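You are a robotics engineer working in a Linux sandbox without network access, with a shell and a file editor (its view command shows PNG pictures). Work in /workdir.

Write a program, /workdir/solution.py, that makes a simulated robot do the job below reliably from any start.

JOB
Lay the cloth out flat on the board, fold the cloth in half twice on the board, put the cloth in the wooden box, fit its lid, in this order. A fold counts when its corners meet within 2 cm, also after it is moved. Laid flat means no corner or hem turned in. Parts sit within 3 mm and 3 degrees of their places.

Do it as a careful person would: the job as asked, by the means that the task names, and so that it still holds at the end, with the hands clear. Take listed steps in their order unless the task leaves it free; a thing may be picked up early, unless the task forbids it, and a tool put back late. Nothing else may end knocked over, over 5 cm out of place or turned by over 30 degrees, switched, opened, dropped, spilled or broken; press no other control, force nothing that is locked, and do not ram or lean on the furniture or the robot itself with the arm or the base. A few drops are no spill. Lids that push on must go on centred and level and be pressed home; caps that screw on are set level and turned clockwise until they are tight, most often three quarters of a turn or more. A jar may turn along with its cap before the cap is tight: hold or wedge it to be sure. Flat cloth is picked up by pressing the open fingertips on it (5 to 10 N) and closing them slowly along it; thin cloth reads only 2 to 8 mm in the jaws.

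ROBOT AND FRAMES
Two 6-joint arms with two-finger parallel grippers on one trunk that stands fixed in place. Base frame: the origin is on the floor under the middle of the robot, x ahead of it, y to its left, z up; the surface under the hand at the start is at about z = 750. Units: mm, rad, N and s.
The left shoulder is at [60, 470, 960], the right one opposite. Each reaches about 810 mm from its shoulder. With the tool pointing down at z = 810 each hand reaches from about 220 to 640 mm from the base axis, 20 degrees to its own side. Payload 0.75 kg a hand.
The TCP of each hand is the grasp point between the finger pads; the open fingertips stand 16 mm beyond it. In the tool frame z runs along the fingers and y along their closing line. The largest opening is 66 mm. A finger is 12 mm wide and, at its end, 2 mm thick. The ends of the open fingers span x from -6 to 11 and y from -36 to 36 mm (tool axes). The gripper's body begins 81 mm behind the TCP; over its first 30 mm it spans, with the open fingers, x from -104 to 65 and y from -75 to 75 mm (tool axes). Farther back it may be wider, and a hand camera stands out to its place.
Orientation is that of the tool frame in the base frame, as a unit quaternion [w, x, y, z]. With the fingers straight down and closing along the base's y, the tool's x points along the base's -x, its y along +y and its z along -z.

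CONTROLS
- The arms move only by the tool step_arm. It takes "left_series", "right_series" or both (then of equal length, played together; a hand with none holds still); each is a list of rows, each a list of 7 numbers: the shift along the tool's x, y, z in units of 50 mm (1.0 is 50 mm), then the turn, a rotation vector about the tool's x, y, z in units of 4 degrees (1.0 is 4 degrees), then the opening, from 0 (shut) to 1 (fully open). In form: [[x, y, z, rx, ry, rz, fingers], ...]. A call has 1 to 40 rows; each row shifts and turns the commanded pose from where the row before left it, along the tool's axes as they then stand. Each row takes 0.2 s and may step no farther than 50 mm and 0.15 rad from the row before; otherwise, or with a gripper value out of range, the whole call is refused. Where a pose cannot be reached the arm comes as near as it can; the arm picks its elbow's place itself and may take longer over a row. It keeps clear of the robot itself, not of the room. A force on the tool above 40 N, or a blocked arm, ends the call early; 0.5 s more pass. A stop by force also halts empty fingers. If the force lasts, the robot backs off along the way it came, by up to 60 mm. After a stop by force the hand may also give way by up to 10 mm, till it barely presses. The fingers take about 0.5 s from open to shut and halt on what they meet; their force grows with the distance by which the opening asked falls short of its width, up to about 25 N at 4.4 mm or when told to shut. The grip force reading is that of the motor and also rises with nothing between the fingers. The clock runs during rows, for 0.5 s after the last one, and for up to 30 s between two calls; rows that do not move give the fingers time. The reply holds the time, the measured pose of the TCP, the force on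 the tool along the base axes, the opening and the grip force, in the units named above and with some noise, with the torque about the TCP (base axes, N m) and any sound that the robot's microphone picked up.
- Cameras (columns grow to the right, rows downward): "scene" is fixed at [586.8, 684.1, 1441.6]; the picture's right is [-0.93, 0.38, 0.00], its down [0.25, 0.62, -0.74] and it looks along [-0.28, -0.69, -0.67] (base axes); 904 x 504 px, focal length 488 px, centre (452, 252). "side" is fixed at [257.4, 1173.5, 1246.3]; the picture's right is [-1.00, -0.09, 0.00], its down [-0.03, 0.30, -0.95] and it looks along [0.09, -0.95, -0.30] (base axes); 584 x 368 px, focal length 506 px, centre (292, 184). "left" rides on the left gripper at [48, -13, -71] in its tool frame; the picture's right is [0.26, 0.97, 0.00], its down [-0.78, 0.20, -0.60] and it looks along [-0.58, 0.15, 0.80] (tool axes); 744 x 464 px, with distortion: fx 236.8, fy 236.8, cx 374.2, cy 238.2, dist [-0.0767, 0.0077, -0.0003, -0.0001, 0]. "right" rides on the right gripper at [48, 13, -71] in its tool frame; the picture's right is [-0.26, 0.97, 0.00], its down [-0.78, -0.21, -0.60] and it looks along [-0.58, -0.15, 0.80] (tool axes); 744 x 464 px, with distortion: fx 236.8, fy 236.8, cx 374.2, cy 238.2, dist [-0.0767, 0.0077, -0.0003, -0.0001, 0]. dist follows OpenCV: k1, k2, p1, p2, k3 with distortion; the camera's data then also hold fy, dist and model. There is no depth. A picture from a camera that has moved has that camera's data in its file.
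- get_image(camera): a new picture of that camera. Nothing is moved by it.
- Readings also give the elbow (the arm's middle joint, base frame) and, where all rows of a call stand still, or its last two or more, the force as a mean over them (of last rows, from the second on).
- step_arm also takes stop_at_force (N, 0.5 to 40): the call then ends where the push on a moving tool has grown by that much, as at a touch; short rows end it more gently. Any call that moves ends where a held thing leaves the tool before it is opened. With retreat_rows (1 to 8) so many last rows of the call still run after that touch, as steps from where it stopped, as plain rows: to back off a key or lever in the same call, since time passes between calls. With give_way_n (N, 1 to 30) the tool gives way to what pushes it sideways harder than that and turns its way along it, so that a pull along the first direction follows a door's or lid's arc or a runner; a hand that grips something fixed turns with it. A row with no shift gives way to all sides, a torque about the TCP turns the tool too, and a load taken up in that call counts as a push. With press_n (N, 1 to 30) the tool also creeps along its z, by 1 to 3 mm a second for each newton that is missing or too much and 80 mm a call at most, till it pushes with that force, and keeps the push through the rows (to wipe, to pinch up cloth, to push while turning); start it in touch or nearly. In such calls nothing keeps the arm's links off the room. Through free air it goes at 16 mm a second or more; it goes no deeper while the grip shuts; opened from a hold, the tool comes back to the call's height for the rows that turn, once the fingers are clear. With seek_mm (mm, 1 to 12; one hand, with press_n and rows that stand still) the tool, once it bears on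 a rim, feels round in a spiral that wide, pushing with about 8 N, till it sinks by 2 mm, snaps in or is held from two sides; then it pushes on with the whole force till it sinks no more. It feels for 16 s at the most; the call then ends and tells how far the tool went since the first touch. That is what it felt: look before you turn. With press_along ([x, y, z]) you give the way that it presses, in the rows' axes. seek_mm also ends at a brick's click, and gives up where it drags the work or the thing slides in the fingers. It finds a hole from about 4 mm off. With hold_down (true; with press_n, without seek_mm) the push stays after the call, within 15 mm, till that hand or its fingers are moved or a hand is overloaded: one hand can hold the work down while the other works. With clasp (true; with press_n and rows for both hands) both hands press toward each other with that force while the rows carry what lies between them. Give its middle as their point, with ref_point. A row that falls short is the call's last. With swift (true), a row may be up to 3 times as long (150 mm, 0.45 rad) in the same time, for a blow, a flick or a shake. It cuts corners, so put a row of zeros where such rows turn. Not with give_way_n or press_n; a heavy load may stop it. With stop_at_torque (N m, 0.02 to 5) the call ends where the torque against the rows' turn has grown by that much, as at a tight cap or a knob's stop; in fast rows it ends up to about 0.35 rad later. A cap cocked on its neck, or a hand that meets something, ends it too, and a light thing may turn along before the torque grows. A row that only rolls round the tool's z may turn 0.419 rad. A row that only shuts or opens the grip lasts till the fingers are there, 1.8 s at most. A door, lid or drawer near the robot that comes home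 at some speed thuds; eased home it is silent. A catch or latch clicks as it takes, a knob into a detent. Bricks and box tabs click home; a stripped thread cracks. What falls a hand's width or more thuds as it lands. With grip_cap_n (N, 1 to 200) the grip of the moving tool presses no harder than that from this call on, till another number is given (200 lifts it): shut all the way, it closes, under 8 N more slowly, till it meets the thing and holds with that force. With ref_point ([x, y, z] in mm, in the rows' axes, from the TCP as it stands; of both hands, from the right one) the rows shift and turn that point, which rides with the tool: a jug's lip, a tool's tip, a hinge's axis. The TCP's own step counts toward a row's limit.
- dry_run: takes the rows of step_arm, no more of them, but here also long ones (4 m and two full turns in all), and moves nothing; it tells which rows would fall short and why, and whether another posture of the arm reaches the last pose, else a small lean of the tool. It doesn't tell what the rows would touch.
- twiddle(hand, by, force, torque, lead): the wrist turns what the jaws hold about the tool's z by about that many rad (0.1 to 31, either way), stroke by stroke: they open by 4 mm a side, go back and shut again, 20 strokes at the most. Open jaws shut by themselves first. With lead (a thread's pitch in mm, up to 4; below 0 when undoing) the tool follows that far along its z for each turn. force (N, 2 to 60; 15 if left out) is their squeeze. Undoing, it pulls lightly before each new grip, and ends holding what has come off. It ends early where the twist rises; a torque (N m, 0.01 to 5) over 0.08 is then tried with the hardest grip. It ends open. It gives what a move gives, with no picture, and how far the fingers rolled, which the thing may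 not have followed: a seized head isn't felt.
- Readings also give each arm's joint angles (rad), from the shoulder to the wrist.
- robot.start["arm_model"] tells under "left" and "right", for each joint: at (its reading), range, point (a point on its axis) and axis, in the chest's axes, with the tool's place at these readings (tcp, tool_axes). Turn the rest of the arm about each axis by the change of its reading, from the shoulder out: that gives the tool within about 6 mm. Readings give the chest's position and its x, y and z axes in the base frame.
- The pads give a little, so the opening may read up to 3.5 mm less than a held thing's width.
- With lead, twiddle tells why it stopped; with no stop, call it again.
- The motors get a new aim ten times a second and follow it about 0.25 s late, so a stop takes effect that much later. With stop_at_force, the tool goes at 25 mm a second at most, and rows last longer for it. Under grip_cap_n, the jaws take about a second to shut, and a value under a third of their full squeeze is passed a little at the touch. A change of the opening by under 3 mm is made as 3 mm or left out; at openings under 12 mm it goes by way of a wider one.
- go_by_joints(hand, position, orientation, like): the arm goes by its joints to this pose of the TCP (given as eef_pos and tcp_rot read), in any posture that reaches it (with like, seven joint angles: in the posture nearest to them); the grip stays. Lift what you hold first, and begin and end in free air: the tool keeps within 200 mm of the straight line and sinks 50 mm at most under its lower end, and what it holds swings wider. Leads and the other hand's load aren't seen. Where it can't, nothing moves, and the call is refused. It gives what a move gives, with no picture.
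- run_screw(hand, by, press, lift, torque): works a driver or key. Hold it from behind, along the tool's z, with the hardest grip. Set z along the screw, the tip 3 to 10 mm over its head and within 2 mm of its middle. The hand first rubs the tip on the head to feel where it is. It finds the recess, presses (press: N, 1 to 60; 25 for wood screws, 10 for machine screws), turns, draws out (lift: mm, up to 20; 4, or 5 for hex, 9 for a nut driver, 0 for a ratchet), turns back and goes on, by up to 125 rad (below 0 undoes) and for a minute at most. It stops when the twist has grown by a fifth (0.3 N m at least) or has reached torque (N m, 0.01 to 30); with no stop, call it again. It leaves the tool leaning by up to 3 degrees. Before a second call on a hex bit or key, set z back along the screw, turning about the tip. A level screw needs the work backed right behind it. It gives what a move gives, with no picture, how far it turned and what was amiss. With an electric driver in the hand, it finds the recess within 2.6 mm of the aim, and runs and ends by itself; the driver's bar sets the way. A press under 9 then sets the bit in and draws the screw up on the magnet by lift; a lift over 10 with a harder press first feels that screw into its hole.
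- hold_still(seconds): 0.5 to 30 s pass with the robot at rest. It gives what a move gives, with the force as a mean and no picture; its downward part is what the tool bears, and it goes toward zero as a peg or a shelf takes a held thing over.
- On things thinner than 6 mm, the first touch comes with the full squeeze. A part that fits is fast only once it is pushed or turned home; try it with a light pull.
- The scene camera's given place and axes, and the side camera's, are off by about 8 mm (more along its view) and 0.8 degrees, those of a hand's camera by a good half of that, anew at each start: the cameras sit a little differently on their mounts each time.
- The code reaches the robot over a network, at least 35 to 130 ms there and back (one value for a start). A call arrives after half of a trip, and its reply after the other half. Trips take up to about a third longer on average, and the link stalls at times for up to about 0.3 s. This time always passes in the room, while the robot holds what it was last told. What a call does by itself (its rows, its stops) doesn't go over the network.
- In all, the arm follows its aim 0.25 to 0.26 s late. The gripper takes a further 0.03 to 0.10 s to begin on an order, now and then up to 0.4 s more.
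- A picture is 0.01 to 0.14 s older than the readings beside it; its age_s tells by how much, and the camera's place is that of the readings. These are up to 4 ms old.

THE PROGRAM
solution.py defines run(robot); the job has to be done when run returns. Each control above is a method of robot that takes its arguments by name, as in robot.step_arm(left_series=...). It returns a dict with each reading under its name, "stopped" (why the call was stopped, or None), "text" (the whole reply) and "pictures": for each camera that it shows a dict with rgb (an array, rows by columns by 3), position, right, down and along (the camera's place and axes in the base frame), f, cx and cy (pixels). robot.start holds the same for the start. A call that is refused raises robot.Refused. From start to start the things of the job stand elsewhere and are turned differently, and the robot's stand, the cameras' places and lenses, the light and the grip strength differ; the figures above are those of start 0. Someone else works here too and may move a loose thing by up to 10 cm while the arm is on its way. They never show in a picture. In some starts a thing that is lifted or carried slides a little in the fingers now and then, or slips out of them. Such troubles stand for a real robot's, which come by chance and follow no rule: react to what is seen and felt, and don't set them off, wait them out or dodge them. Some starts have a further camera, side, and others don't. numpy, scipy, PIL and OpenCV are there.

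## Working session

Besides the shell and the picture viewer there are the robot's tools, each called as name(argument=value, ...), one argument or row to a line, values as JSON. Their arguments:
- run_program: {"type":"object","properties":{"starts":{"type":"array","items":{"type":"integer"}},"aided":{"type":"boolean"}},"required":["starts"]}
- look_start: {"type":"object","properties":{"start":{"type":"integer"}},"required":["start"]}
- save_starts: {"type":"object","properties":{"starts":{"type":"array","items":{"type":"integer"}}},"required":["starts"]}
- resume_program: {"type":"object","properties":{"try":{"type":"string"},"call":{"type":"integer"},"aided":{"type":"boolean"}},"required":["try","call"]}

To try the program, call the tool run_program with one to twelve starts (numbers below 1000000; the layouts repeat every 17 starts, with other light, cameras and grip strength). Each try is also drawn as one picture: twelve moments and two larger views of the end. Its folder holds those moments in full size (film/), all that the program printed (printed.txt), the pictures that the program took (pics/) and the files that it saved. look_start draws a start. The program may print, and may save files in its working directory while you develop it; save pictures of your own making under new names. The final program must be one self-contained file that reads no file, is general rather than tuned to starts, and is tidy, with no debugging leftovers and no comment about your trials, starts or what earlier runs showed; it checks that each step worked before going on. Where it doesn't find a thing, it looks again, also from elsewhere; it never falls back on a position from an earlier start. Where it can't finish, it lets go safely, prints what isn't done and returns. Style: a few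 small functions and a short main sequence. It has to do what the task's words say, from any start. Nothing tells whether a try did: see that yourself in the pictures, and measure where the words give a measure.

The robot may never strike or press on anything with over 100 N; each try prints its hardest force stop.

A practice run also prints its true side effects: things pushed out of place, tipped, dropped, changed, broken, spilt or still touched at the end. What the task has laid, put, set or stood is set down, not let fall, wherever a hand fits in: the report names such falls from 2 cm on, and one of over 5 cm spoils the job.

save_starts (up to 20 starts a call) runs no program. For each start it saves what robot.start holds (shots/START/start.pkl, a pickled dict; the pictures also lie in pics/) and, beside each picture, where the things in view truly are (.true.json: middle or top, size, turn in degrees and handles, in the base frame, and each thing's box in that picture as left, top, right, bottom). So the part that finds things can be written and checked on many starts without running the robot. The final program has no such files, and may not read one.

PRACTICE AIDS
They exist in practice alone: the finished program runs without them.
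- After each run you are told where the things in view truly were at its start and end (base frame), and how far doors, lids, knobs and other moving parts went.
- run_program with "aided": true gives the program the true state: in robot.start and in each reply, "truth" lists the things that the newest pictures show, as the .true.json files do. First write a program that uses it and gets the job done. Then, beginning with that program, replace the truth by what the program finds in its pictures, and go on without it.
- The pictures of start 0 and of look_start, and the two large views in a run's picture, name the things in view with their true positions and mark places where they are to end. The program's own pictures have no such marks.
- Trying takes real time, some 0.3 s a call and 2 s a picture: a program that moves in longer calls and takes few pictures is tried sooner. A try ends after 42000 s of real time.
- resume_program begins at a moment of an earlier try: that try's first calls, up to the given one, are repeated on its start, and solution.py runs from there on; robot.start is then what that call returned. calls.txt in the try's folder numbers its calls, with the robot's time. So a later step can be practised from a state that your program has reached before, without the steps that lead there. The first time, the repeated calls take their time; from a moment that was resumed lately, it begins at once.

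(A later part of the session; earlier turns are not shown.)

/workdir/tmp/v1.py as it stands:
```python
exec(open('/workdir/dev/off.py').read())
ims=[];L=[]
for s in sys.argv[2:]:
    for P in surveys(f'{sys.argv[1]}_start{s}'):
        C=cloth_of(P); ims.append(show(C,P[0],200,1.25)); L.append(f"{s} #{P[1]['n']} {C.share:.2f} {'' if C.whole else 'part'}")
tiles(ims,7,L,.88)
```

```bash
cd /workdir; ./pf 049; ./pf 049 | python -c "
import sys,re,collections
R=collections.defaultdict(list)
for l in sys.stdin:
    for m in re.finditer(r'(?=\| (\S+) ([abcd])([so])([<>])\d+ \| (\S+))',l): R[m.group(2)+m.group(3)].append(m.group(5))
for k in sorted(R): print(k,*sorted(R[k]))
"; python tmp/v1.py 049 0 1 5
```

```text
0 | .23 | .22 | .43 Ao<393 | .49 Ao>264 | .88 bs<230 | .79 bs<229 | .86 do>236 | .95 ds<256 | .97 cs<260 | .97 do>253 | .88 co<265 | .95 bo>248 | .96 ds<238 | .97 co>256 | .97 ao<247
1 | .26 | .4 Ao<290 | .83 bs>256 | .97 ao<248 | .89 do>249 | .96 co<262 | .98 do>250 | .85 cs>246 | .96 do<261 | .9 cs<233 | .86 bo>255 | .89 ao<234 | .87 cs>232 | .85 do<232 | .78 ao>208
2 | .22 | .24 Ao<318 | .41 Ao>251 | .92 cs<249 | .93 cs<204 | .87 co>248 | .95 ao<244 | .89 bo>248 | .92 cs<229 | .85 !lost | .52 As<243 | .8 bs<227 | .81 ds<257 | .81 bs<191 | .87 as<250
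3 | .25 | .26 !miss | .26 | .28 !miss | .29 Ao<401 | .48 Ao>294 | .91 co<214 | .85 as<256 | .84 co>234 | .96 bo<230 | .93 co>247 | .96 co<261 | .94 bo>246 | .92 ao<245 | .86 cs>230
5 | .24 | .21 Ao<405 | .5 Ao>208 | .45 As<156 | .72 As<245 | .74 !miss | .76 Ao<256 | .71 | .44 Ao>281 | .53 Ao<263 | .86 ds<241 | .88 cs<248 | .86 ds<251 | .83 ao>245 | .88 ds<240
6 | .23 | .26 | .24 | .39 Ao>281 | .49 Ao<415 | .48 Ao>234 | .87 bs<232 | .92 cs<233 | .92 cs<264 | .93 ds<241 | .86 bo>240 | .96 cs<266 | .97 ds<260 | .88 cs>365 | .48 As<265
7 | .25 | .24 !miss | .23 | .36 Ao>306 | .46 Ao<266 | .95 as<236 | .86 do>254 | .87 co<263 | .97 as<257 | .89 cs<241 | .89 bs<218 | .92 cs<254 | .89 cs<236 | .95 cs<259 | .87 ds<224
8 | .23 | .31 Ao<330 | .66 As>269 | .92 as<257 | .82 as<227 | .88 cs<210 | .74 Ao>259 | .84 ds<250 | .83 as<224 | .77 As<237 | .68 As<167 | .6 | .37 Ao>260 | .37 Ao>235 | .31 Ao<306
9 | .29 | .33 Ao>332 | .71 As<268 | .93 bs<240 | .95 do>257 | .93 ds<251 | .88 cs<214 | .88 ds<259 | .82 cs<212 | .82 as<234 | .79 ao>247 !the way is out of the left hand's reach | .91 ds<250 | .89 ds<234 | .89 ds<206 | .79 do>246
11 | .25 | .34 Ao>373 | .48 Ao<279 | .76 As>255 | .86 ds<254 | .87 co>249 | .98 do<251 | .89 cs<229 | .83 as<249 | .91 ao>251 !the way is out of the left hand's reach | .92 ao<254 | .9 cs<217 | .83 ds<253 | .81 ds<193 | .78 As<219
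13 | .24 | .31 Ao>299 | .47 As<259 | .86 as>257 !the way is out of the left hand's reach | .89 as<256 | .89 bs<231 | .77 Ao>212 | .82 ao<241 | .77 co>256 | .88 as<235 | .84 cs<214 | .79 cs<247 | .86 ds<226 | .78 As<203 | .75 As<189
16 | .28 | .34 Ao>256 | .31 Ao<399 | .52 Ao>264 | .52 Ao<404 | .5 Ao<352 !stopped in row 25 (right hand): the forc !stopped in row 13 (right hand): the forc
ao .77 .86 .87 .88 .89 .89 .9
as .77 .79 .82 .84 .84 .86 .88 .89 .89 .91
bo .89 .92 .92 .93 .96 .96
bs .77 .79 .81 .86 .87 .92 .92 .95 .97
co .85 .88 .94 .95 .95 .96 .96 .97 .97 .98 .98
cs .48 .74 .79 .82 .83 .83 .85 .85 .86 .86 .86 .87 .87 .88 .89 .89 .92 .93 .93 .95 .96 .97 .97
do .78 .85 .87 .88 .89 .9 .93 .95 .96
ds .78 .78 .79 .81 .81 .82 .83 .83 .86 .87 .88 .88 .88 .89 .89 .97 .97
```

View /workdir/tmp/a.png

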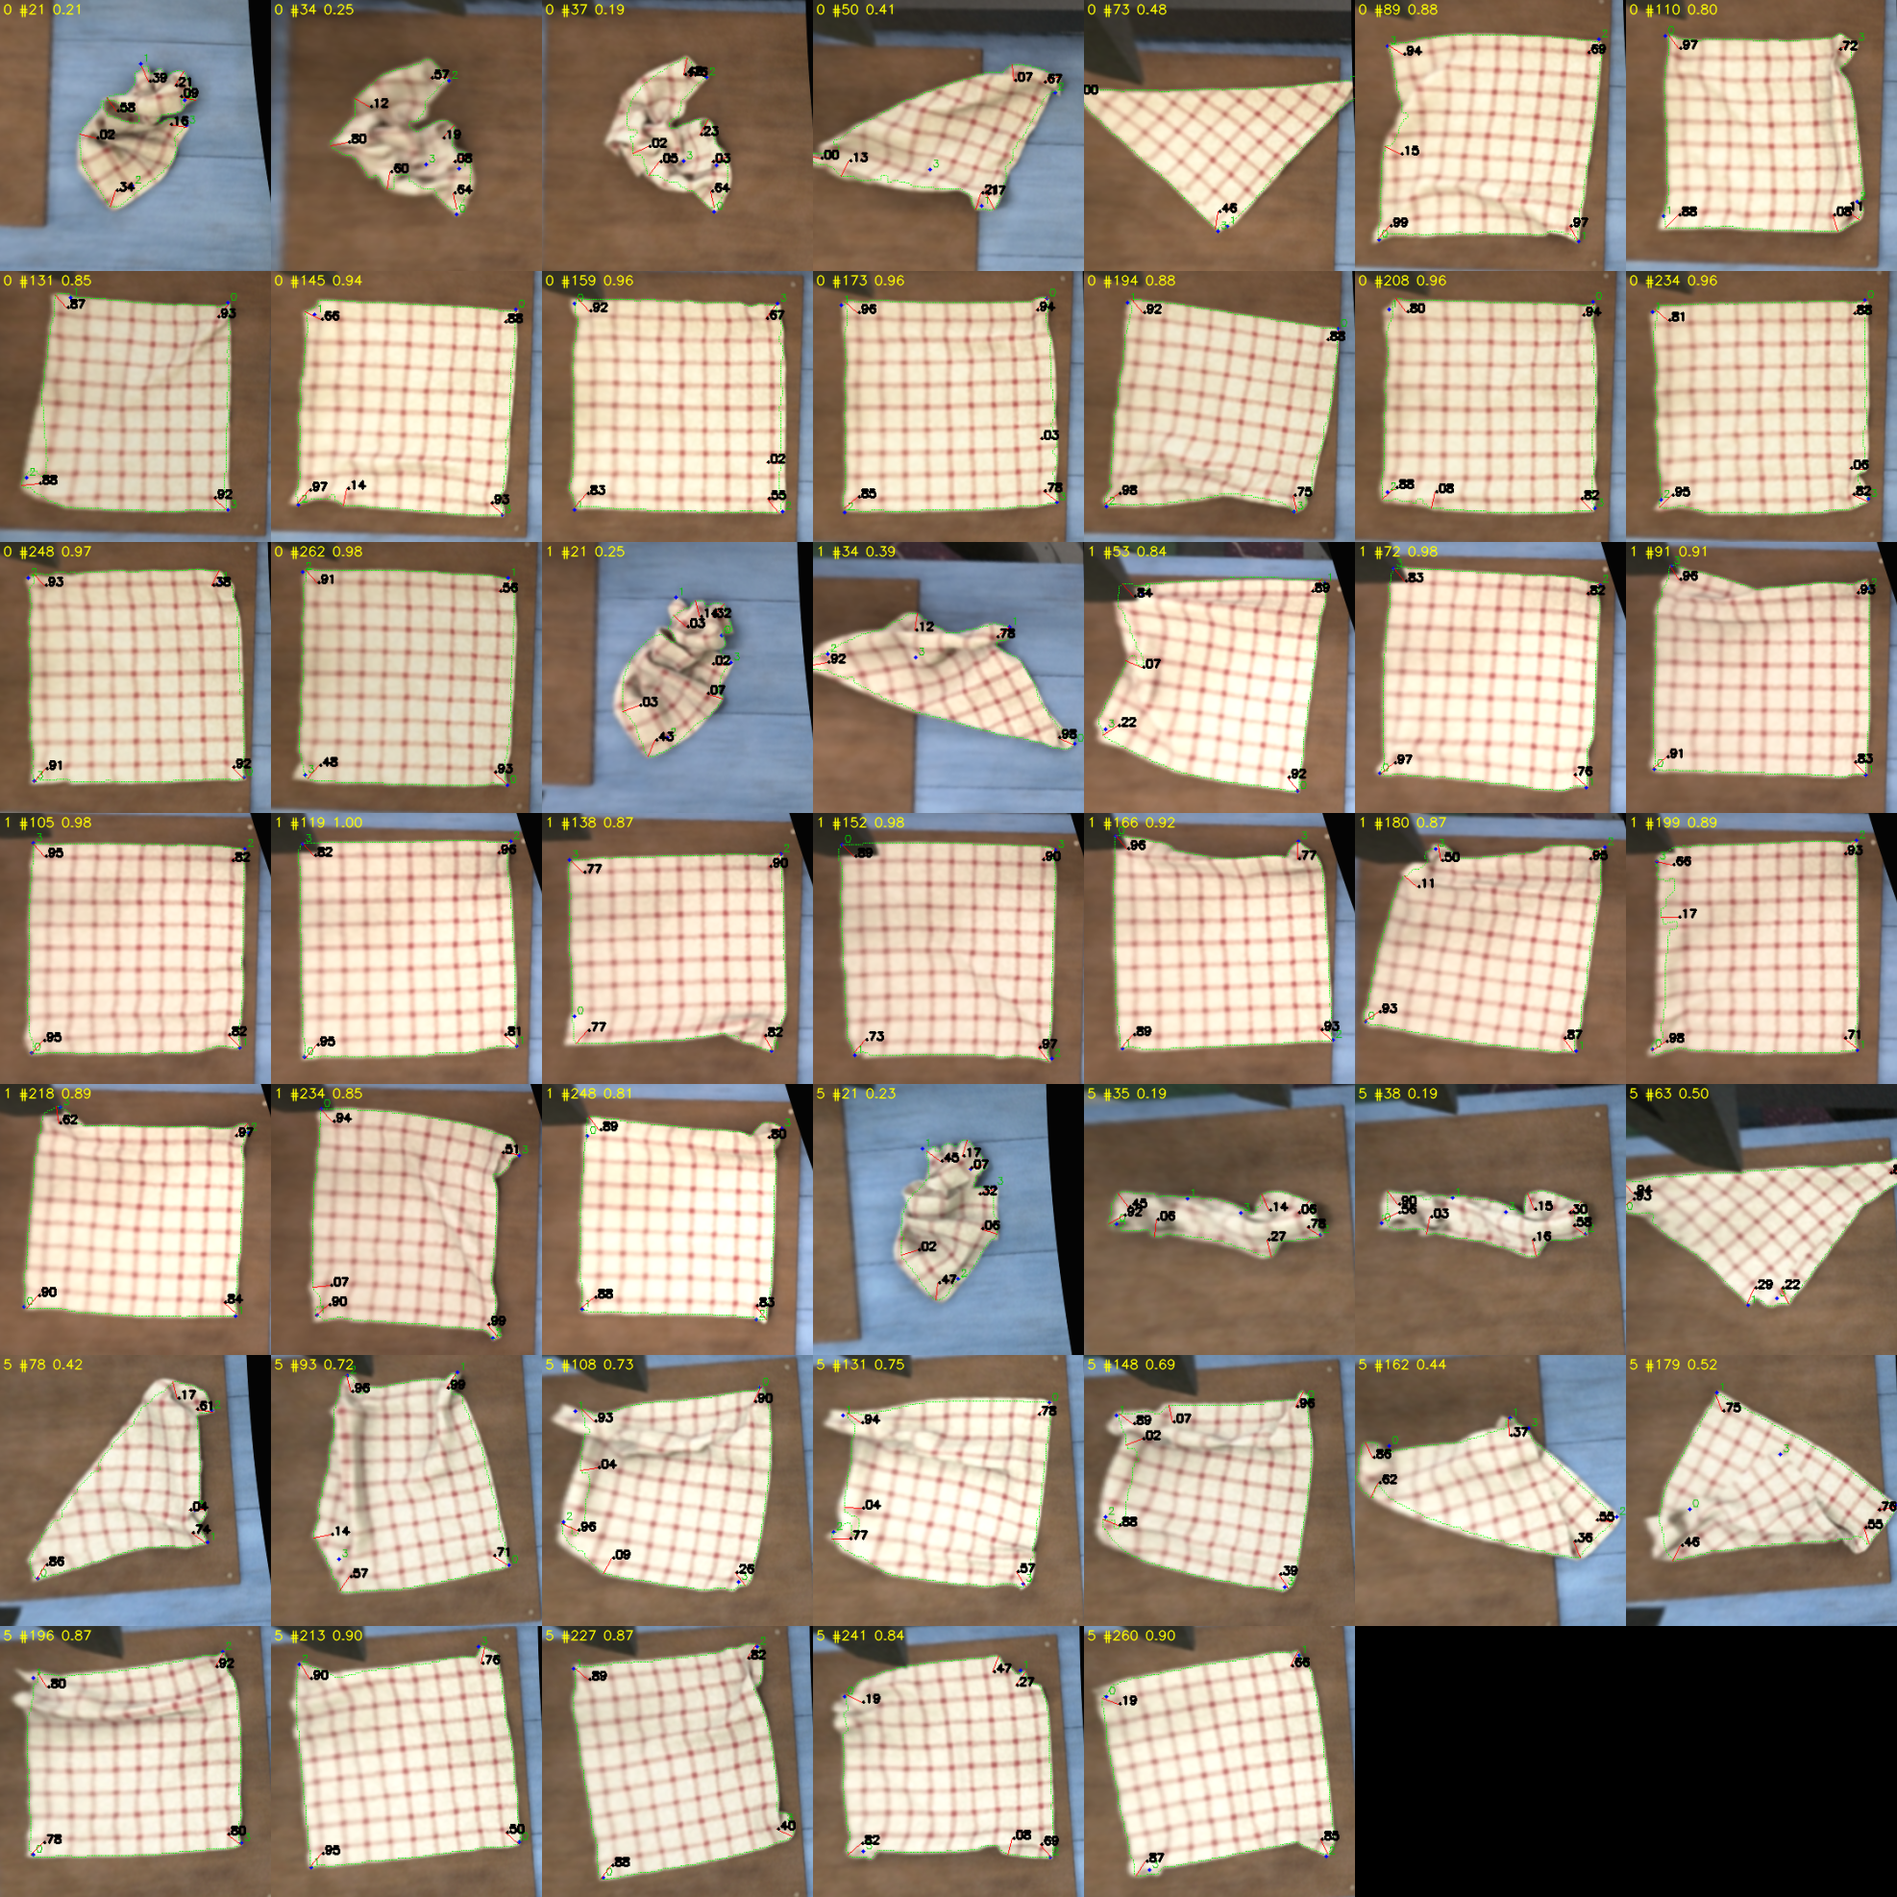

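```bash
cd /workdir && wc -l src/*.py && cat src/a_head.py src/b_arm.py
```

```text
   82 src/a_head.py
  130 src/b_arm.py
  131 src/c_view.py
  156 src/d_rig.py
  102 src/e_sight.py
  199 src/f_cloth.py
  110 src/g_fold.py
  104 src/h_box.py
   50 src/i_main.py
 1064 total
"""Spread a cloth on the board, fold it twice, put it in the wooden box and fit the lid.

Lengths are in mm and angles in rad, in the base frame. A hand's pose is the point between
its fingertips and the tool's rotation matrix.
"""
from collections import namedtuple
from contextlib import contextmanager, suppress
from itertools import combinations, permutations, product, zip_longest

import cv2
import numpy as np
from scipy import ndimage
from scipy.optimize import least_squares
from scipy.spatial.transform import Rotation
from scipy.special import expit

BOARD, BOARD_HEIGHT = 420.0, 6.0
CLOTH, CHECK, BITE = 315.0, 33.4, 21.0
BOX, BOX_HEIGHT, BOX_DEPTH = 216.0, 45.0, 39.0
LID_HEIGHT, LID_PLATE, KNOB = 14.0, 7.0, 28.0
UPPER_ARM, FOREARM, HAND, FINGER = np.array([59.55, 0.0, 300.0]), 300.0, 215.7, 16.0
X, Y, UP = np.eye(3)
DEG, QUARTER = np.pi / 180, np.pi / 2

Square = namedtuple("Square", "centre yaw")
Corner = namedtuple("Corner", "place inward chance", defaults=(1.0,))
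Step = namedtuple("Step", "tip rot opening", defaults=(None, None, None))


class Trouble(Exception):
    """A step could not be done as planned."""


# ---------------------------------------------------------------- geometry

def turn(vector):
    return cv2.Rodrigues(np.asarray(vector, float))[0]


def turn_between(first, second):
    return Rotation.from_matrix(first.T @ second).as_rotvec()


def length(vectors):
    return np.linalg.norm(vectors, axis=-1)


def mix(first, second, share):
    return first + (second - first) * share


def heading(angle):
    return np.array([np.cos(angle), np.sin(angle), 0.0])


def bearing(vector):
    return np.arctan2(vector[1], vector[0])


def wrap(angle, period=2 * np.pi):
    return (angle + period / 2) % period - period / 2


def place_on(square, ahead, left, up=0.0):
    """A point given from the middle of a square, along its sides."""
    return square.centre + turn(UP * square.yaw) @ np.array([ahead, left, up], float)


def off_centre(square, points):
    """How far points lie from the middle of a square, along whichever of its sides that is farther."""
    return abs((points - square.centre) @ turn(UP * square.yaw))[..., :2].max(-1)


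def shifted(steps, shift):
    return {arm: Step(step.tip + shift, step.rot) for arm, step in steps.items()}


def pointing(yaw, lean=0.0):
    """Fingers down with the camera facing yaw, and the fingertips leant that way."""
    return turn(UP * yaw) @ turn(-Y * lean) @ np.diag([-1.0, 1.0, -1.0])


# ---------------------------------------------------------------- arms

class Arm:
    """Kinematics of one arm, with the errors of its joints, its foot and its camera."""

    SPREAD = np.r_[np.array([1, .5, .5, 3, 3, 4]) * DEG, 6, 4, 3, 6, 6, 6, [.5 * DEG] * 3, .01, 2, 2]
    BODY = np.array([(x, y * side, z) for side in (1, -1) for x, y, z in (
        (0, 40, 0), (0, 68, -80), (-30, 76, -97), (30, 76, -97), (-104, 25, -100), (68, 25, -90))])

    def __init__(self, name, reading):
        self.name, self.side = name, 1 if name == "left" else -1
        self.shoulder = np.array([60.0, 470.0 * self.side, 960.0])
        self.error = np.zeros(len(self.SPREAD))
        self.read(reading)
        self.aim, self.opening = None, 1.0
        self.goal = Step(*self.pose())
        picture = reading["pictures"][name]
        self.mount = (self.goal.rot.T @ (picture["position"] - self.goal.tip),
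                      self.goal.rot.T @ camera_axes(picture))

    def read(self, reading):
        self.joints = np.delete(reading[self.name + "_joint angles"], 2)
        self.joints[[0, 3, 5]] *= -self.side
        self.planned = self.joints
        self.width = reading[self.name + "_width"]
        self.squeeze = reading[self.name + "_grasp_force"]

    @property
    def holding(self):
        return self.opening == 0 and self.width > .7

    def forward(self, q):
        upper = turn(UP * q[0]) @ turn(Y * q[1])
        fore = upper @ turn(Y * (q[2] - QUARTER))
        rot = fore @ turn(X * q[3]) @ turn(Y * q[4]) @ turn(X * q[5]) @ turn(Y * QUARTER)
        return self.shoulder + upper @ UPPER_ARM + fore[:, 0] * FOREARM + rot[:, 2] * HAND, rot

    def pose(self, joints=None):
        """The true pose at these joint readings."""
        tip, rot = self.forward((self.joints if joints is None else joints) + self.error[:6])
        return tip + self.error[6:9], rot

    def solve(self, tip, rot):
        """The joint readings at a true pose; NaN where it is too far."""
        wrist = tip - self.error[6:9] - rot[:, 2] * HAND - self.shoulder
        out, far, upper = length(wrist[:2]), length(wrist), length(UPPER_ARM)
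        if far > upper + FOREARM:
            return np.full(6, np.nan)
        lean = np.arctan2(out, wrist[2])
        lean -= np.arccos((upper ** 2 + far ** 2 - FOREARM ** 2) / (2 * upper * far))
        dip = np.arctan2(upper * np.cos(lean) - wrist[2], out - upper * np.sin(lean))
        lean -= np.arctan2(UPPER_ARM[0], UPPER_ARM[2])
        m = (turn(UP * bearing(wrist)) @ turn(Y * dip)).T @ rot @ turn(-Y * QUARTER)
        return np.array([bearing(wrist), lean, dip - lean + QUARTER, np.arctan2(m[1, 0], -m[2, 0]),
                         np.arccos(m[0, 0]), np.arctan2(m[0, 1], m[0, 2])]) - self.error[:6]

    def reaches(self, tip, rot):
        """Whether the joints allow a pose and the hand keeps off the robot's base plate."""
        q = self.solve(tip, rot)
        body = tip + self.BODY @ rot.T
        over_plate = (body[:, 0] < 178) & (abs(body[:, 1]) < 660) & (body[:, 2] < 842)
        return bool(q[1] < 1.19 and .55 < q[2] < 2.9 and abs(q[3]) < 1.9 and .25 < q[4] < 2.12
                    and abs(q[5]) < 2.85 and not over_plate.any())

    def step_to(self, tip, rot, opening=None, back=0.0):
        """A step to this pose, or back from it along the fingers, which lean as far as the arm's reach asks."""
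        axis = heading(bearing(tip - self.shoulder) - QUARTER)
        for angle in sorted(np.arange(-30, 76, 3) * DEG, key=abs):
            leant = turn(axis * angle) @ rot
            if self.reaches(tip - leant[:, 2] * back, leant):
                return Step(tip - leant[:, 2] * back, leant, opening)
        raise Trouble(f"the {self.name} hand does not reach {np.round(tip)}")

    def level_step(self, tip, yaw, opening, slack=0, least=0):
        """A step to tip with both fingertips level, facing within slack degrees of yaw; or None."""
        leans = range(least or -36, 40, 3)
        for lean, off in sorted(product(leans, range(-slack, slack + 1, 10)),
                                key=lambda choice: abs(choice[0] - 5) + abs(choice[1])):
            rot = pointing(yaw + off * DEG, lean * DEG)
            if all(self.reaches(tip + UP * up, rot) for up in (-8, 60)):
                return Step(tip, rot, opening)
        return None

    @staticmethod
    def lag(joints, motion):
        """How far friction and weight keep the joints behind their aim in a motion."""
        forward = np.array([.15, -.1 - .5 * joints[1], .13, .2, .13, .2])
        backward = -np.array([.15, 1.34 + 1.3 * joints[1], .9, .2, .35, .2])
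        return mix(backward, forward, np.clip(.5 + motion / (.3 * DEG), 0, 1)) * DEG

    def rows(self, aims):
        """The rows of step_arm that lead through these joint angles."""
        poses = [self.forward(aim) for aim in aims]
        return np.array([[*(b - a - (b_rot - a_rot)[:, 2] * FINGER) @ a_rot / 50,
                          *turn_between(a_rot, b_rot) / (4 * DEG), self.opening]
                         for (a, a_rot), (b, b_rot) in zip(poses, poses[1:])])

    def rows_needed(self, step, speed):
        if step.tip is None:
            return 1
        rows = self.rows(np.linspace(self.planned, self.solve(step.tip, step.rot), 7))
        return int(6 * max(length(rows[:, :3]).max() * 250 / speed, length(rows[:, 3:6]).max() / 1.9) + 1.6)

    def rows_to(self, step, count):
        """Make a step the new goal. Gives its rows, which take up the lag as early as they can."""
        opening, aims = self.opening, [self.aim] * (count + 1)
        self.opening = opening if step.opening is None else step.opening
        if step.tip is not None:
            start, self.planned, self.goal = self.planned, self.solve(step.tip, step.rot), step
            lags = self.aim - start, self.lag(self.planned, self.planned - start)
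            for ramp in range(1, count + 1):
                aims = np.linspace(start, self.planned, count + 1)
                aims += mix(*lags, np.minimum(np.arange(count + 1) / ramp, 1)[:, None])
                if (length(self.rows(aims)[:, :6].reshape(-1, 2, 3)) < (1, 2.14)).all():
                    break
        self.aim, rows = aims[-1], self.rows(aims)
        rows[:, 6] = np.linspace(opening, self.opening, count + 1)[1:]
        return rows.tolist()

    def view(self, picture, joints=None):
        """A picture of this hand's camera, placed where the camera truly is."""
        tip, rot = self.pose(joints)
        place, axes = self.mount
        place = place + self.error[9:12]
        edges = [np.cross(Y, 12 * X - place)]
        edges += [np.cross([24, 0, 60], [8, 29 * side, 0] - place) * side for side in (1, -1)]
        return View(picture, tip + rot @ place, rot @ turn(self.error[12:15]) @ axes, self.error[15:],
                    rot @ np.transpose(edges))
```

```bash
cd /workdir && cat src/c_view.py src/d_rig.py
```

```text
# ---------------------------------------------------------------- pictures

def camera_axes(picture):
    axes = np.column_stack([picture[key] for key in ("right", "down", "along")])
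    return Rotation.from_matrix(axes).as_matrix()


def developed(picture):
    return dict(picture, smooth=cv2.GaussianBlur(picture["rgb"].astype(np.float32), (0, 0), .7) + 4)


def warmth(colours):
    """Clearly positive on wood and on the board, clearly negative on the blue table."""
    return np.log(colours[..., 0] / colours[..., 2])


class View:
    """A picture with the place, axes and lens of its camera."""

    def __init__(self, picture, place, axes, lens_error=(0, 0, 0), fingers=-np.outer(UP, [1, 1, 1])):
        self.image, self.place, self.axes, self.fingers = picture["smooth"], place, axes, fingers
        self.focal = np.array([picture["f"], picture.get("fy", picture["f"])]) * (1 + lens_error[0])
        self.middle = np.array([picture["cx"], picture["cy"]]) - .5 + lens_error[1:]
        self.distortion = np.array(picture.get("dist", np.zeros(5)), float)

    def pixels(self, points):
        seen = (points - self.place) @ self.axes
        x, y = np.moveaxis(seen[..., :2] / np.maximum(seen[..., 2:], 1.0), -1, 0)
        k1, k2, p1, p2, k3 = self.distortion
        r2 = np.minimum(x * x + y * y, 9)
        scale = 1 + r2 * (k1 + r2 * (k2 + r2 * k3)) + 2 * (p1 * y + p2 * x) * (r2 < 9)
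        return np.stack([x * scale + p2 * r2, y * scale + p1 * r2], -1) * self.focal + self.middle

    def colours(self, pixels):
        """Colours at a 2-D array of pixels; black outside the picture."""
        pixels = np.clip(pixels, -9, 4000).astype(np.float32)
        return cv2.remap(self.image, pixels, None, cv2.INTER_LINEAR, borderValue=(4, 4, 4))

    def shows(self, points):
        """Whether points are in the picture, and before the open fingers or between them."""
        pixels = self.pixels(points)
        inside = (pixels > 2) & (pixels < np.array(self.image.shape[1::-1]) - 3)
        free = (points - self.place) @ self.fingers > 0
        return inside.all(-1) & (free[..., 0] | free[..., 1:].all(-1))


def slab_outline(square, size, height, eye):
    """Points on the outline of a square slab as seen from eye, and the outline's direction there."""
    points, ways = [], []
    for out in (heading(square.yaw + k * QUARTER) for k in range(4)):
        middle, way = square.centre + out * size / 2, np.cross(UP, out)
        middle = middle - UP * height * ((eye - middle) @ out > 0)
        points += [middle + way * size * share for share in np.linspace(-.46, .46, 24)]
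        ways += [way] * 24
    return np.array(points), np.array(ways)


def find_edges(view, points, ways, reach):
    """Where brown first gives way to blue across an expected outline: found, pixels, normals."""
    pixels = view.pixels(points)
    along = view.pixels(points + ways) - pixels
    normals = along[:, ::-1] * [-1, 1] / (length(along)[:, None] + 1e-9)
    offsets = np.arange(-reach - 3, reach + 3.1, .5)
    colours = view.colours(pixels[:, None] + offsets[:, None] * normals[:, None])
    warm, tint = warmth(colours), colours[..., 0] - colours[..., 2]
    crossing = (warm[:, :-12] > .3) & (warm[:, 12:] < -.17)
    crossing &= np.arange(crossing.shape[1]) < crossing.argmax(1)[:, None] + 12
    fall = (tint[:, 4:-8] - tint[:, 8:-4]) * crossing
    first = fall.argmax(1)
    profile = np.take_along_axis(tint, first[:, None] + np.arange(13), 1)
    brown = np.clip((profile - profile[:, -1:]) / (profile[:, :1] - profile[:, -1:] + 1e-6), 0, 1)
    shift = offsets[first] + (brown.sum(1) - .5) / 2
    return fall.max(1) > 3, pixels + shift[:, None] * normals, normals


def fit_outlines(model, size, reaches, extra=lambda: ()):
    """Fit the size unknowns of model, which gives (view, points, ways) for each picture.

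    The unknowns are in units of their expected spread. Gives them and the edge points that agree.
    """
    def misses(x):
        return np.concatenate([((view.pixels(points) - pixels) * normals).sum(1)[found]
                               for (view, points, _), (found, pixels, normals) in zip(model(x), edges)])

    def cost(x):
        miss = misses(x) * 8 / reach
        return np.r_[np.sign(miss) * np.sqrt(np.log1p(miss ** 2)), extra(), x]

    x = np.zeros(size)
    for reach in reaches:
        edges = [find_edges(*outline, reach) for outline in model(x)]
        x = least_squares(cost, x, max_nfev=12).x
    return x, int((abs(misses(x)) < 1.5).sum())


def ground(centre, yaw, half, pitch):
    """A level grid of points; its first index runs along yaw and its second to the left of that."""
    line = np.arange(-half, half + 1, pitch, dtype=float)
    return centre + line[:, None, None] * heading(yaw) + line[:, None] * heading(yaw + QUARTER)


def find_square(view, around, half, size, allowed=lambda points: True):
    """The square of this size that is most brown within and most blue around, and its score."""
    best, inner = (-np.inf, None), int(size / 5) | 1
    for yaw in np.arange(0, 90, 3) * DEG:
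        points = ground(around, yaw, half, 5)
        colours = view.colours(view.pixels(points))
        brown = (warmth(colours) > .3) & (colours[..., 0] > 1.12 * colours[..., 1]) & allowed(points)
        blue = (warmth(colours) < -.17).astype(float)
        rim = [ndimage.uniform_filter(blue, n) * n * n for n in (inner + 6, inner)]
        score = ndimage.uniform_filter(brown - blue, inner) + .5 * (rim[0] - rim[1]) / (12 * inner + 36)
        if score.max() > best[0]:
            best = score.max(), Square(points.reshape(-1, 3)[score.argmax()], yaw)
    return best


def fingertip_pixels(views, expected):
    """The inner end of each open finger: the peak of what stays colourless in all these pictures."""
    colour = np.mean([np.ptp(view.image, axis=2) for view in views], 0)
    parts = ndimage.label(colour < .45 * np.median(colour[:150]))[0]
    across = (expected[1] - expected[0]) / length(expected[1] - expected[0])
    found = []
    for (column, row), inward in zip(expected.astype(int) - 45, (across, -across)):
        window = parts[row:row + 90, column:column + 90]
        finger = np.argwhere(window == np.bincount(window.ravel(), minlength=2)[1:].argmax() + 1)[:, ::-1]
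        if not len(finger):
            return None
        found.append(finger[(finger @ (across[::-1] * [1, -1] + .7 * inward)).argmax()] + (column, row))
    return np.array(found)


# ---------------------------------------------------------------- moving

class Rig:
    """The robot: moves both arms together and takes pictures."""

    def __init__(self, robot):
        self.robot = robot
        self.arms = self.left, self.right = [Arm(name, robot.start) for name in ("left", "right")]
        self.scene_error, self.board = np.zeros(6), None

    def picture(self, camera):
        return developed(self.robot.get_image(camera=camera)["pictures"][camera])

    def scene(self, picture=None):
        picture = picture or self.picture("scene")
        return View(picture, picture["position"] + self.scene_error[:3],
                    turn(self.scene_error[3:]) @ camera_axes(picture))

    def look(self, arm):
        return arm.view(self.picture(arm.name))

    def read(self, reading):
        for arm in (self.left, self.right):
            arm.read(reading)
        return reading["stopped"]

    def anchor(self, arm):
        """Rows count from the commanded pose: make that the pose at which the hand stands."""
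        arm.aim = arm.joints + arm.lag(arm.joints, 0)
        tip, rot = arm.forward(arm.aim)
        like = np.insert(arm.aim * np.where([1, 0, 0, 1, 0, 1], -arm.side, 1), 2, 0)
        try:
            self.read(self.robot.go_by_joints(
                hand=arm.name, position=(tip - rot[:, 2] * FINGER).tolist(), like=like.tolist(),
                orientation=np.roll(Rotation.from_matrix(rot).as_quat(), 1).tolist()))
        except self.robot.Refused as refusal:
            print("going on from the pose as read:", refusal)

    def move(self, paths, speed=220.0, tries=3, **options):
        """Take each hand along its steps, all in time with each other."""
        loaded = [arm for arm in paths if arm.holding and all(not step.opening for step in paths[arm])]
        for arm, steps in paths.items():
            if any(step.tip is not None and np.isnan(arm.solve(*step[:2])).any() for step in steps):
                raise Trouble(f"the way is out of the {arm.name} hand's reach")
            if arm.aim is None:
                self.anchor(arm)
        rows = {arm: [] for arm in paths}
        for steps in zip_longest(*paths.values(), fillvalue=Step()):
            count = max(arm.rows_needed(step, speed) for arm, step in zip(paths, steps))
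            for arm, step in zip(paths, steps):
                rows[arm] += arm.rows_to(step, count)
        for first in range(0, len(rows[arm]), 40):
            series = {arm.name + "_series": rows[arm][first:first + 40] for arm in paths}
            stopped = self.read(self.robot.step_arm(**series, **options))
            if stopped:
                break
        if not stopped and not options and any(abs(arm.aim - arm.joints).max() > 3.2 * DEG for arm in paths):
            stopped = "a hand fell short"
        if stopped or options:
            for arm in paths:
                arm.aim, arm.goal = None, Step(*arm.pose())
        if not all(arm.holding for arm in loaded):
            raise Trouble("a hand lost its hold")
        if stopped:
            # The stop for a lost load also comes when only a loose layer of cloth leaves the fingers.
            if tries == 1 or not ("left the tool" in stopped or "fell short" in stopped):
                raise Trouble(stopped)
            passed = np.argmin([length(step.tip - arm.goal.tip) for step in paths[arm] if step.tip is not None] or 0)
            self.move({arm: steps[passed:] for arm, steps in paths.items()}, speed, tries - 1)

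    def carry(self, *targets, speed=200.0, **options):
        """Take the hands through these targets as if a bar joined them."""
        arms = list(targets[0])
        paths = {arm: [] for arm in arms}
        for start, end in zip([{arm: arm.goal for arm in arms}, *targets], targets):
            tips = np.array([[target[arm].tip for arm in arms] for target in (start, end)])
            middles = tips.mean(1)
            spokes = tips - middles[:, None]
            swing = wrap(bearing(spokes[1, 0]) - bearing(spokes[0, 0]))
            for share in np.linspace(0, 1, int(length(tips[1] - tips[0]).max() / 60) + 2)[1:]:
                for arm, first, last in zip(arms, *spokes):
                    spoke = turn(UP * swing * share) @ mix(first, turn(-UP * swing) @ last, share)
                    rot = start[arm].rot @ turn(turn_between(start[arm].rot, end[arm].rot) * share)
                    paths[arm].append(arm.step_to(mix(*middles, share) + spoke, rot))
        self.move(paths, speed, **options)

    def press(self, holds, force, openings, along=None, **options):
        """Press down, or along a way in the tool's axes, while the fingers go through these openings."""
        series = {arm.name + "_series": [[0] * 6 + [float(min(opening, hold.opening or 1))] for opening in openings]
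                  for arm, hold in holds.items()}
        along = -np.mean([arm.pose()[1][2] for arm in holds], 0) if along is None else along
        stopped = self.read(self.robot.step_arm(**series, press_n=force, press_along=along.tolist(), **options))
        for arm, rows in zip(holds, series.values()):
            arm.aim, arm.goal, arm.opening = None, Step(*arm.pose()), rows[-1][6]
        return stopped

    def feel_board(self, arms):
        """Correct the height of hands whose fingertips are pressed on the board."""
        for arm in arms:
            if off_centre(self.board, arm.goal.tip) < BOARD / 2 - 20:
                arm.error[8] += np.clip(self.board.centre[2] + 1.5 - arm.goal.tip[2], -5, 5) / 2

    def rise(self, arm):
        """A step straight up, clear of what stands on the table."""
        return arm.step_to(arm.goal.tip + UP * max(self.board.centre[2] + 120 - arm.goal.tip[2], 0), arm.goal.rot)

    def park(self, arms):
        """Take these hands out of the way, each to its own side."""
        if arms:
            self.move({arm: [self.rise(arm), arm.step_to(arm.shoulder + [300, 60 * arm.side, 70], pointing(0))]
                       for arm in arms})

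    def grip(self, arms, opening):
        self.move({arm: [Step(opening=opening)] for arm in arms})


def calibrate(rig):
    """Find the board, and fit the errors of the arms and cameras to its edges seen from many sides."""
    scene = rig.picture("scene")
    score, rough = find_square(rig.scene(scene), np.array([400.0, -150.0, 746.0]), 850, BOARD)
    if score < .7:
        raise Trouble("the board is not in view")
    rough = Square(rough.centre, wrap(rough.yaw + 20 * DEG, QUARTER) - 20 * DEG)
    rig.arms = [arm for arm in rig.arms if length(rough.centre - arm.shoulder) < 900]
    shots = []
    for ahead, out, up, yaw, lean in ((-60, 230, 260, 30, -10), (-90, 190, 150, -10, -5), (0, 330, 230, 85, 5),
                                      (90, 270, 190, 130, 5), (40, 200, 290, 80, -5)):
        rig.move({arm: [arm.step_to(place_on(rough, ahead, out * arm.side, up),
                                    pointing(rough.yaw - yaw * DEG * arm.side, lean * DEG), 1.0), Step(), Step()]
                  for arm in rig.arms})
        shots += [(arm, rig.picture(arm.name), arm.joints) for arm in rig.arms]

    def finger_ends(arm):
        picture, joints = next(shot[1:] for shot in shots if shot[0] is arm)
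        tip, rot = arm.pose(joints)
        return arm.view(picture, joints).pixels(tip + np.array([[8, -33.4, 0], [8, 33.4, 0]]) @ rot.T)

    def finger_misses():
        return 2 * np.ravel([finger_ends(arm) - seen for arm, seen in ends.items() if seen is not None])

    def model(x):
        rig.board = Square(rough.centre + x[:3] * 25, rough.yaw + x[3] * 3 * DEG)
        rig.scene_error = x[4:10] * np.repeat([10, .8 * DEG], 3)
        for arm, error in zip(rig.arms, x[10:].reshape(len(rig.arms), -1)):
            arm.error = error * Arm.SPREAD
        views = [rig.scene(scene)] + [arm.view(picture, joints) for arm, picture, joints in shots]
        return [(view, *slab_outline(rig.board, BOARD, BOARD_HEIGHT, view.place)) for view in views]

    ends = {arm: fingertip_pixels([arm.view(*shot[1:]) for shot in shots if shot[0] is arm], finger_ends(arm))
            for arm in rig.arms}
    x, agreeing = fit_outlines(model, 10 + len(Arm.SPREAD) * len(rig.arms), (45, 25, 10, 4), finger_misses)
    model(x)
    if agreeing < 25 * len(shots):
        raise Trouble("the cameras do not agree on the board")
```

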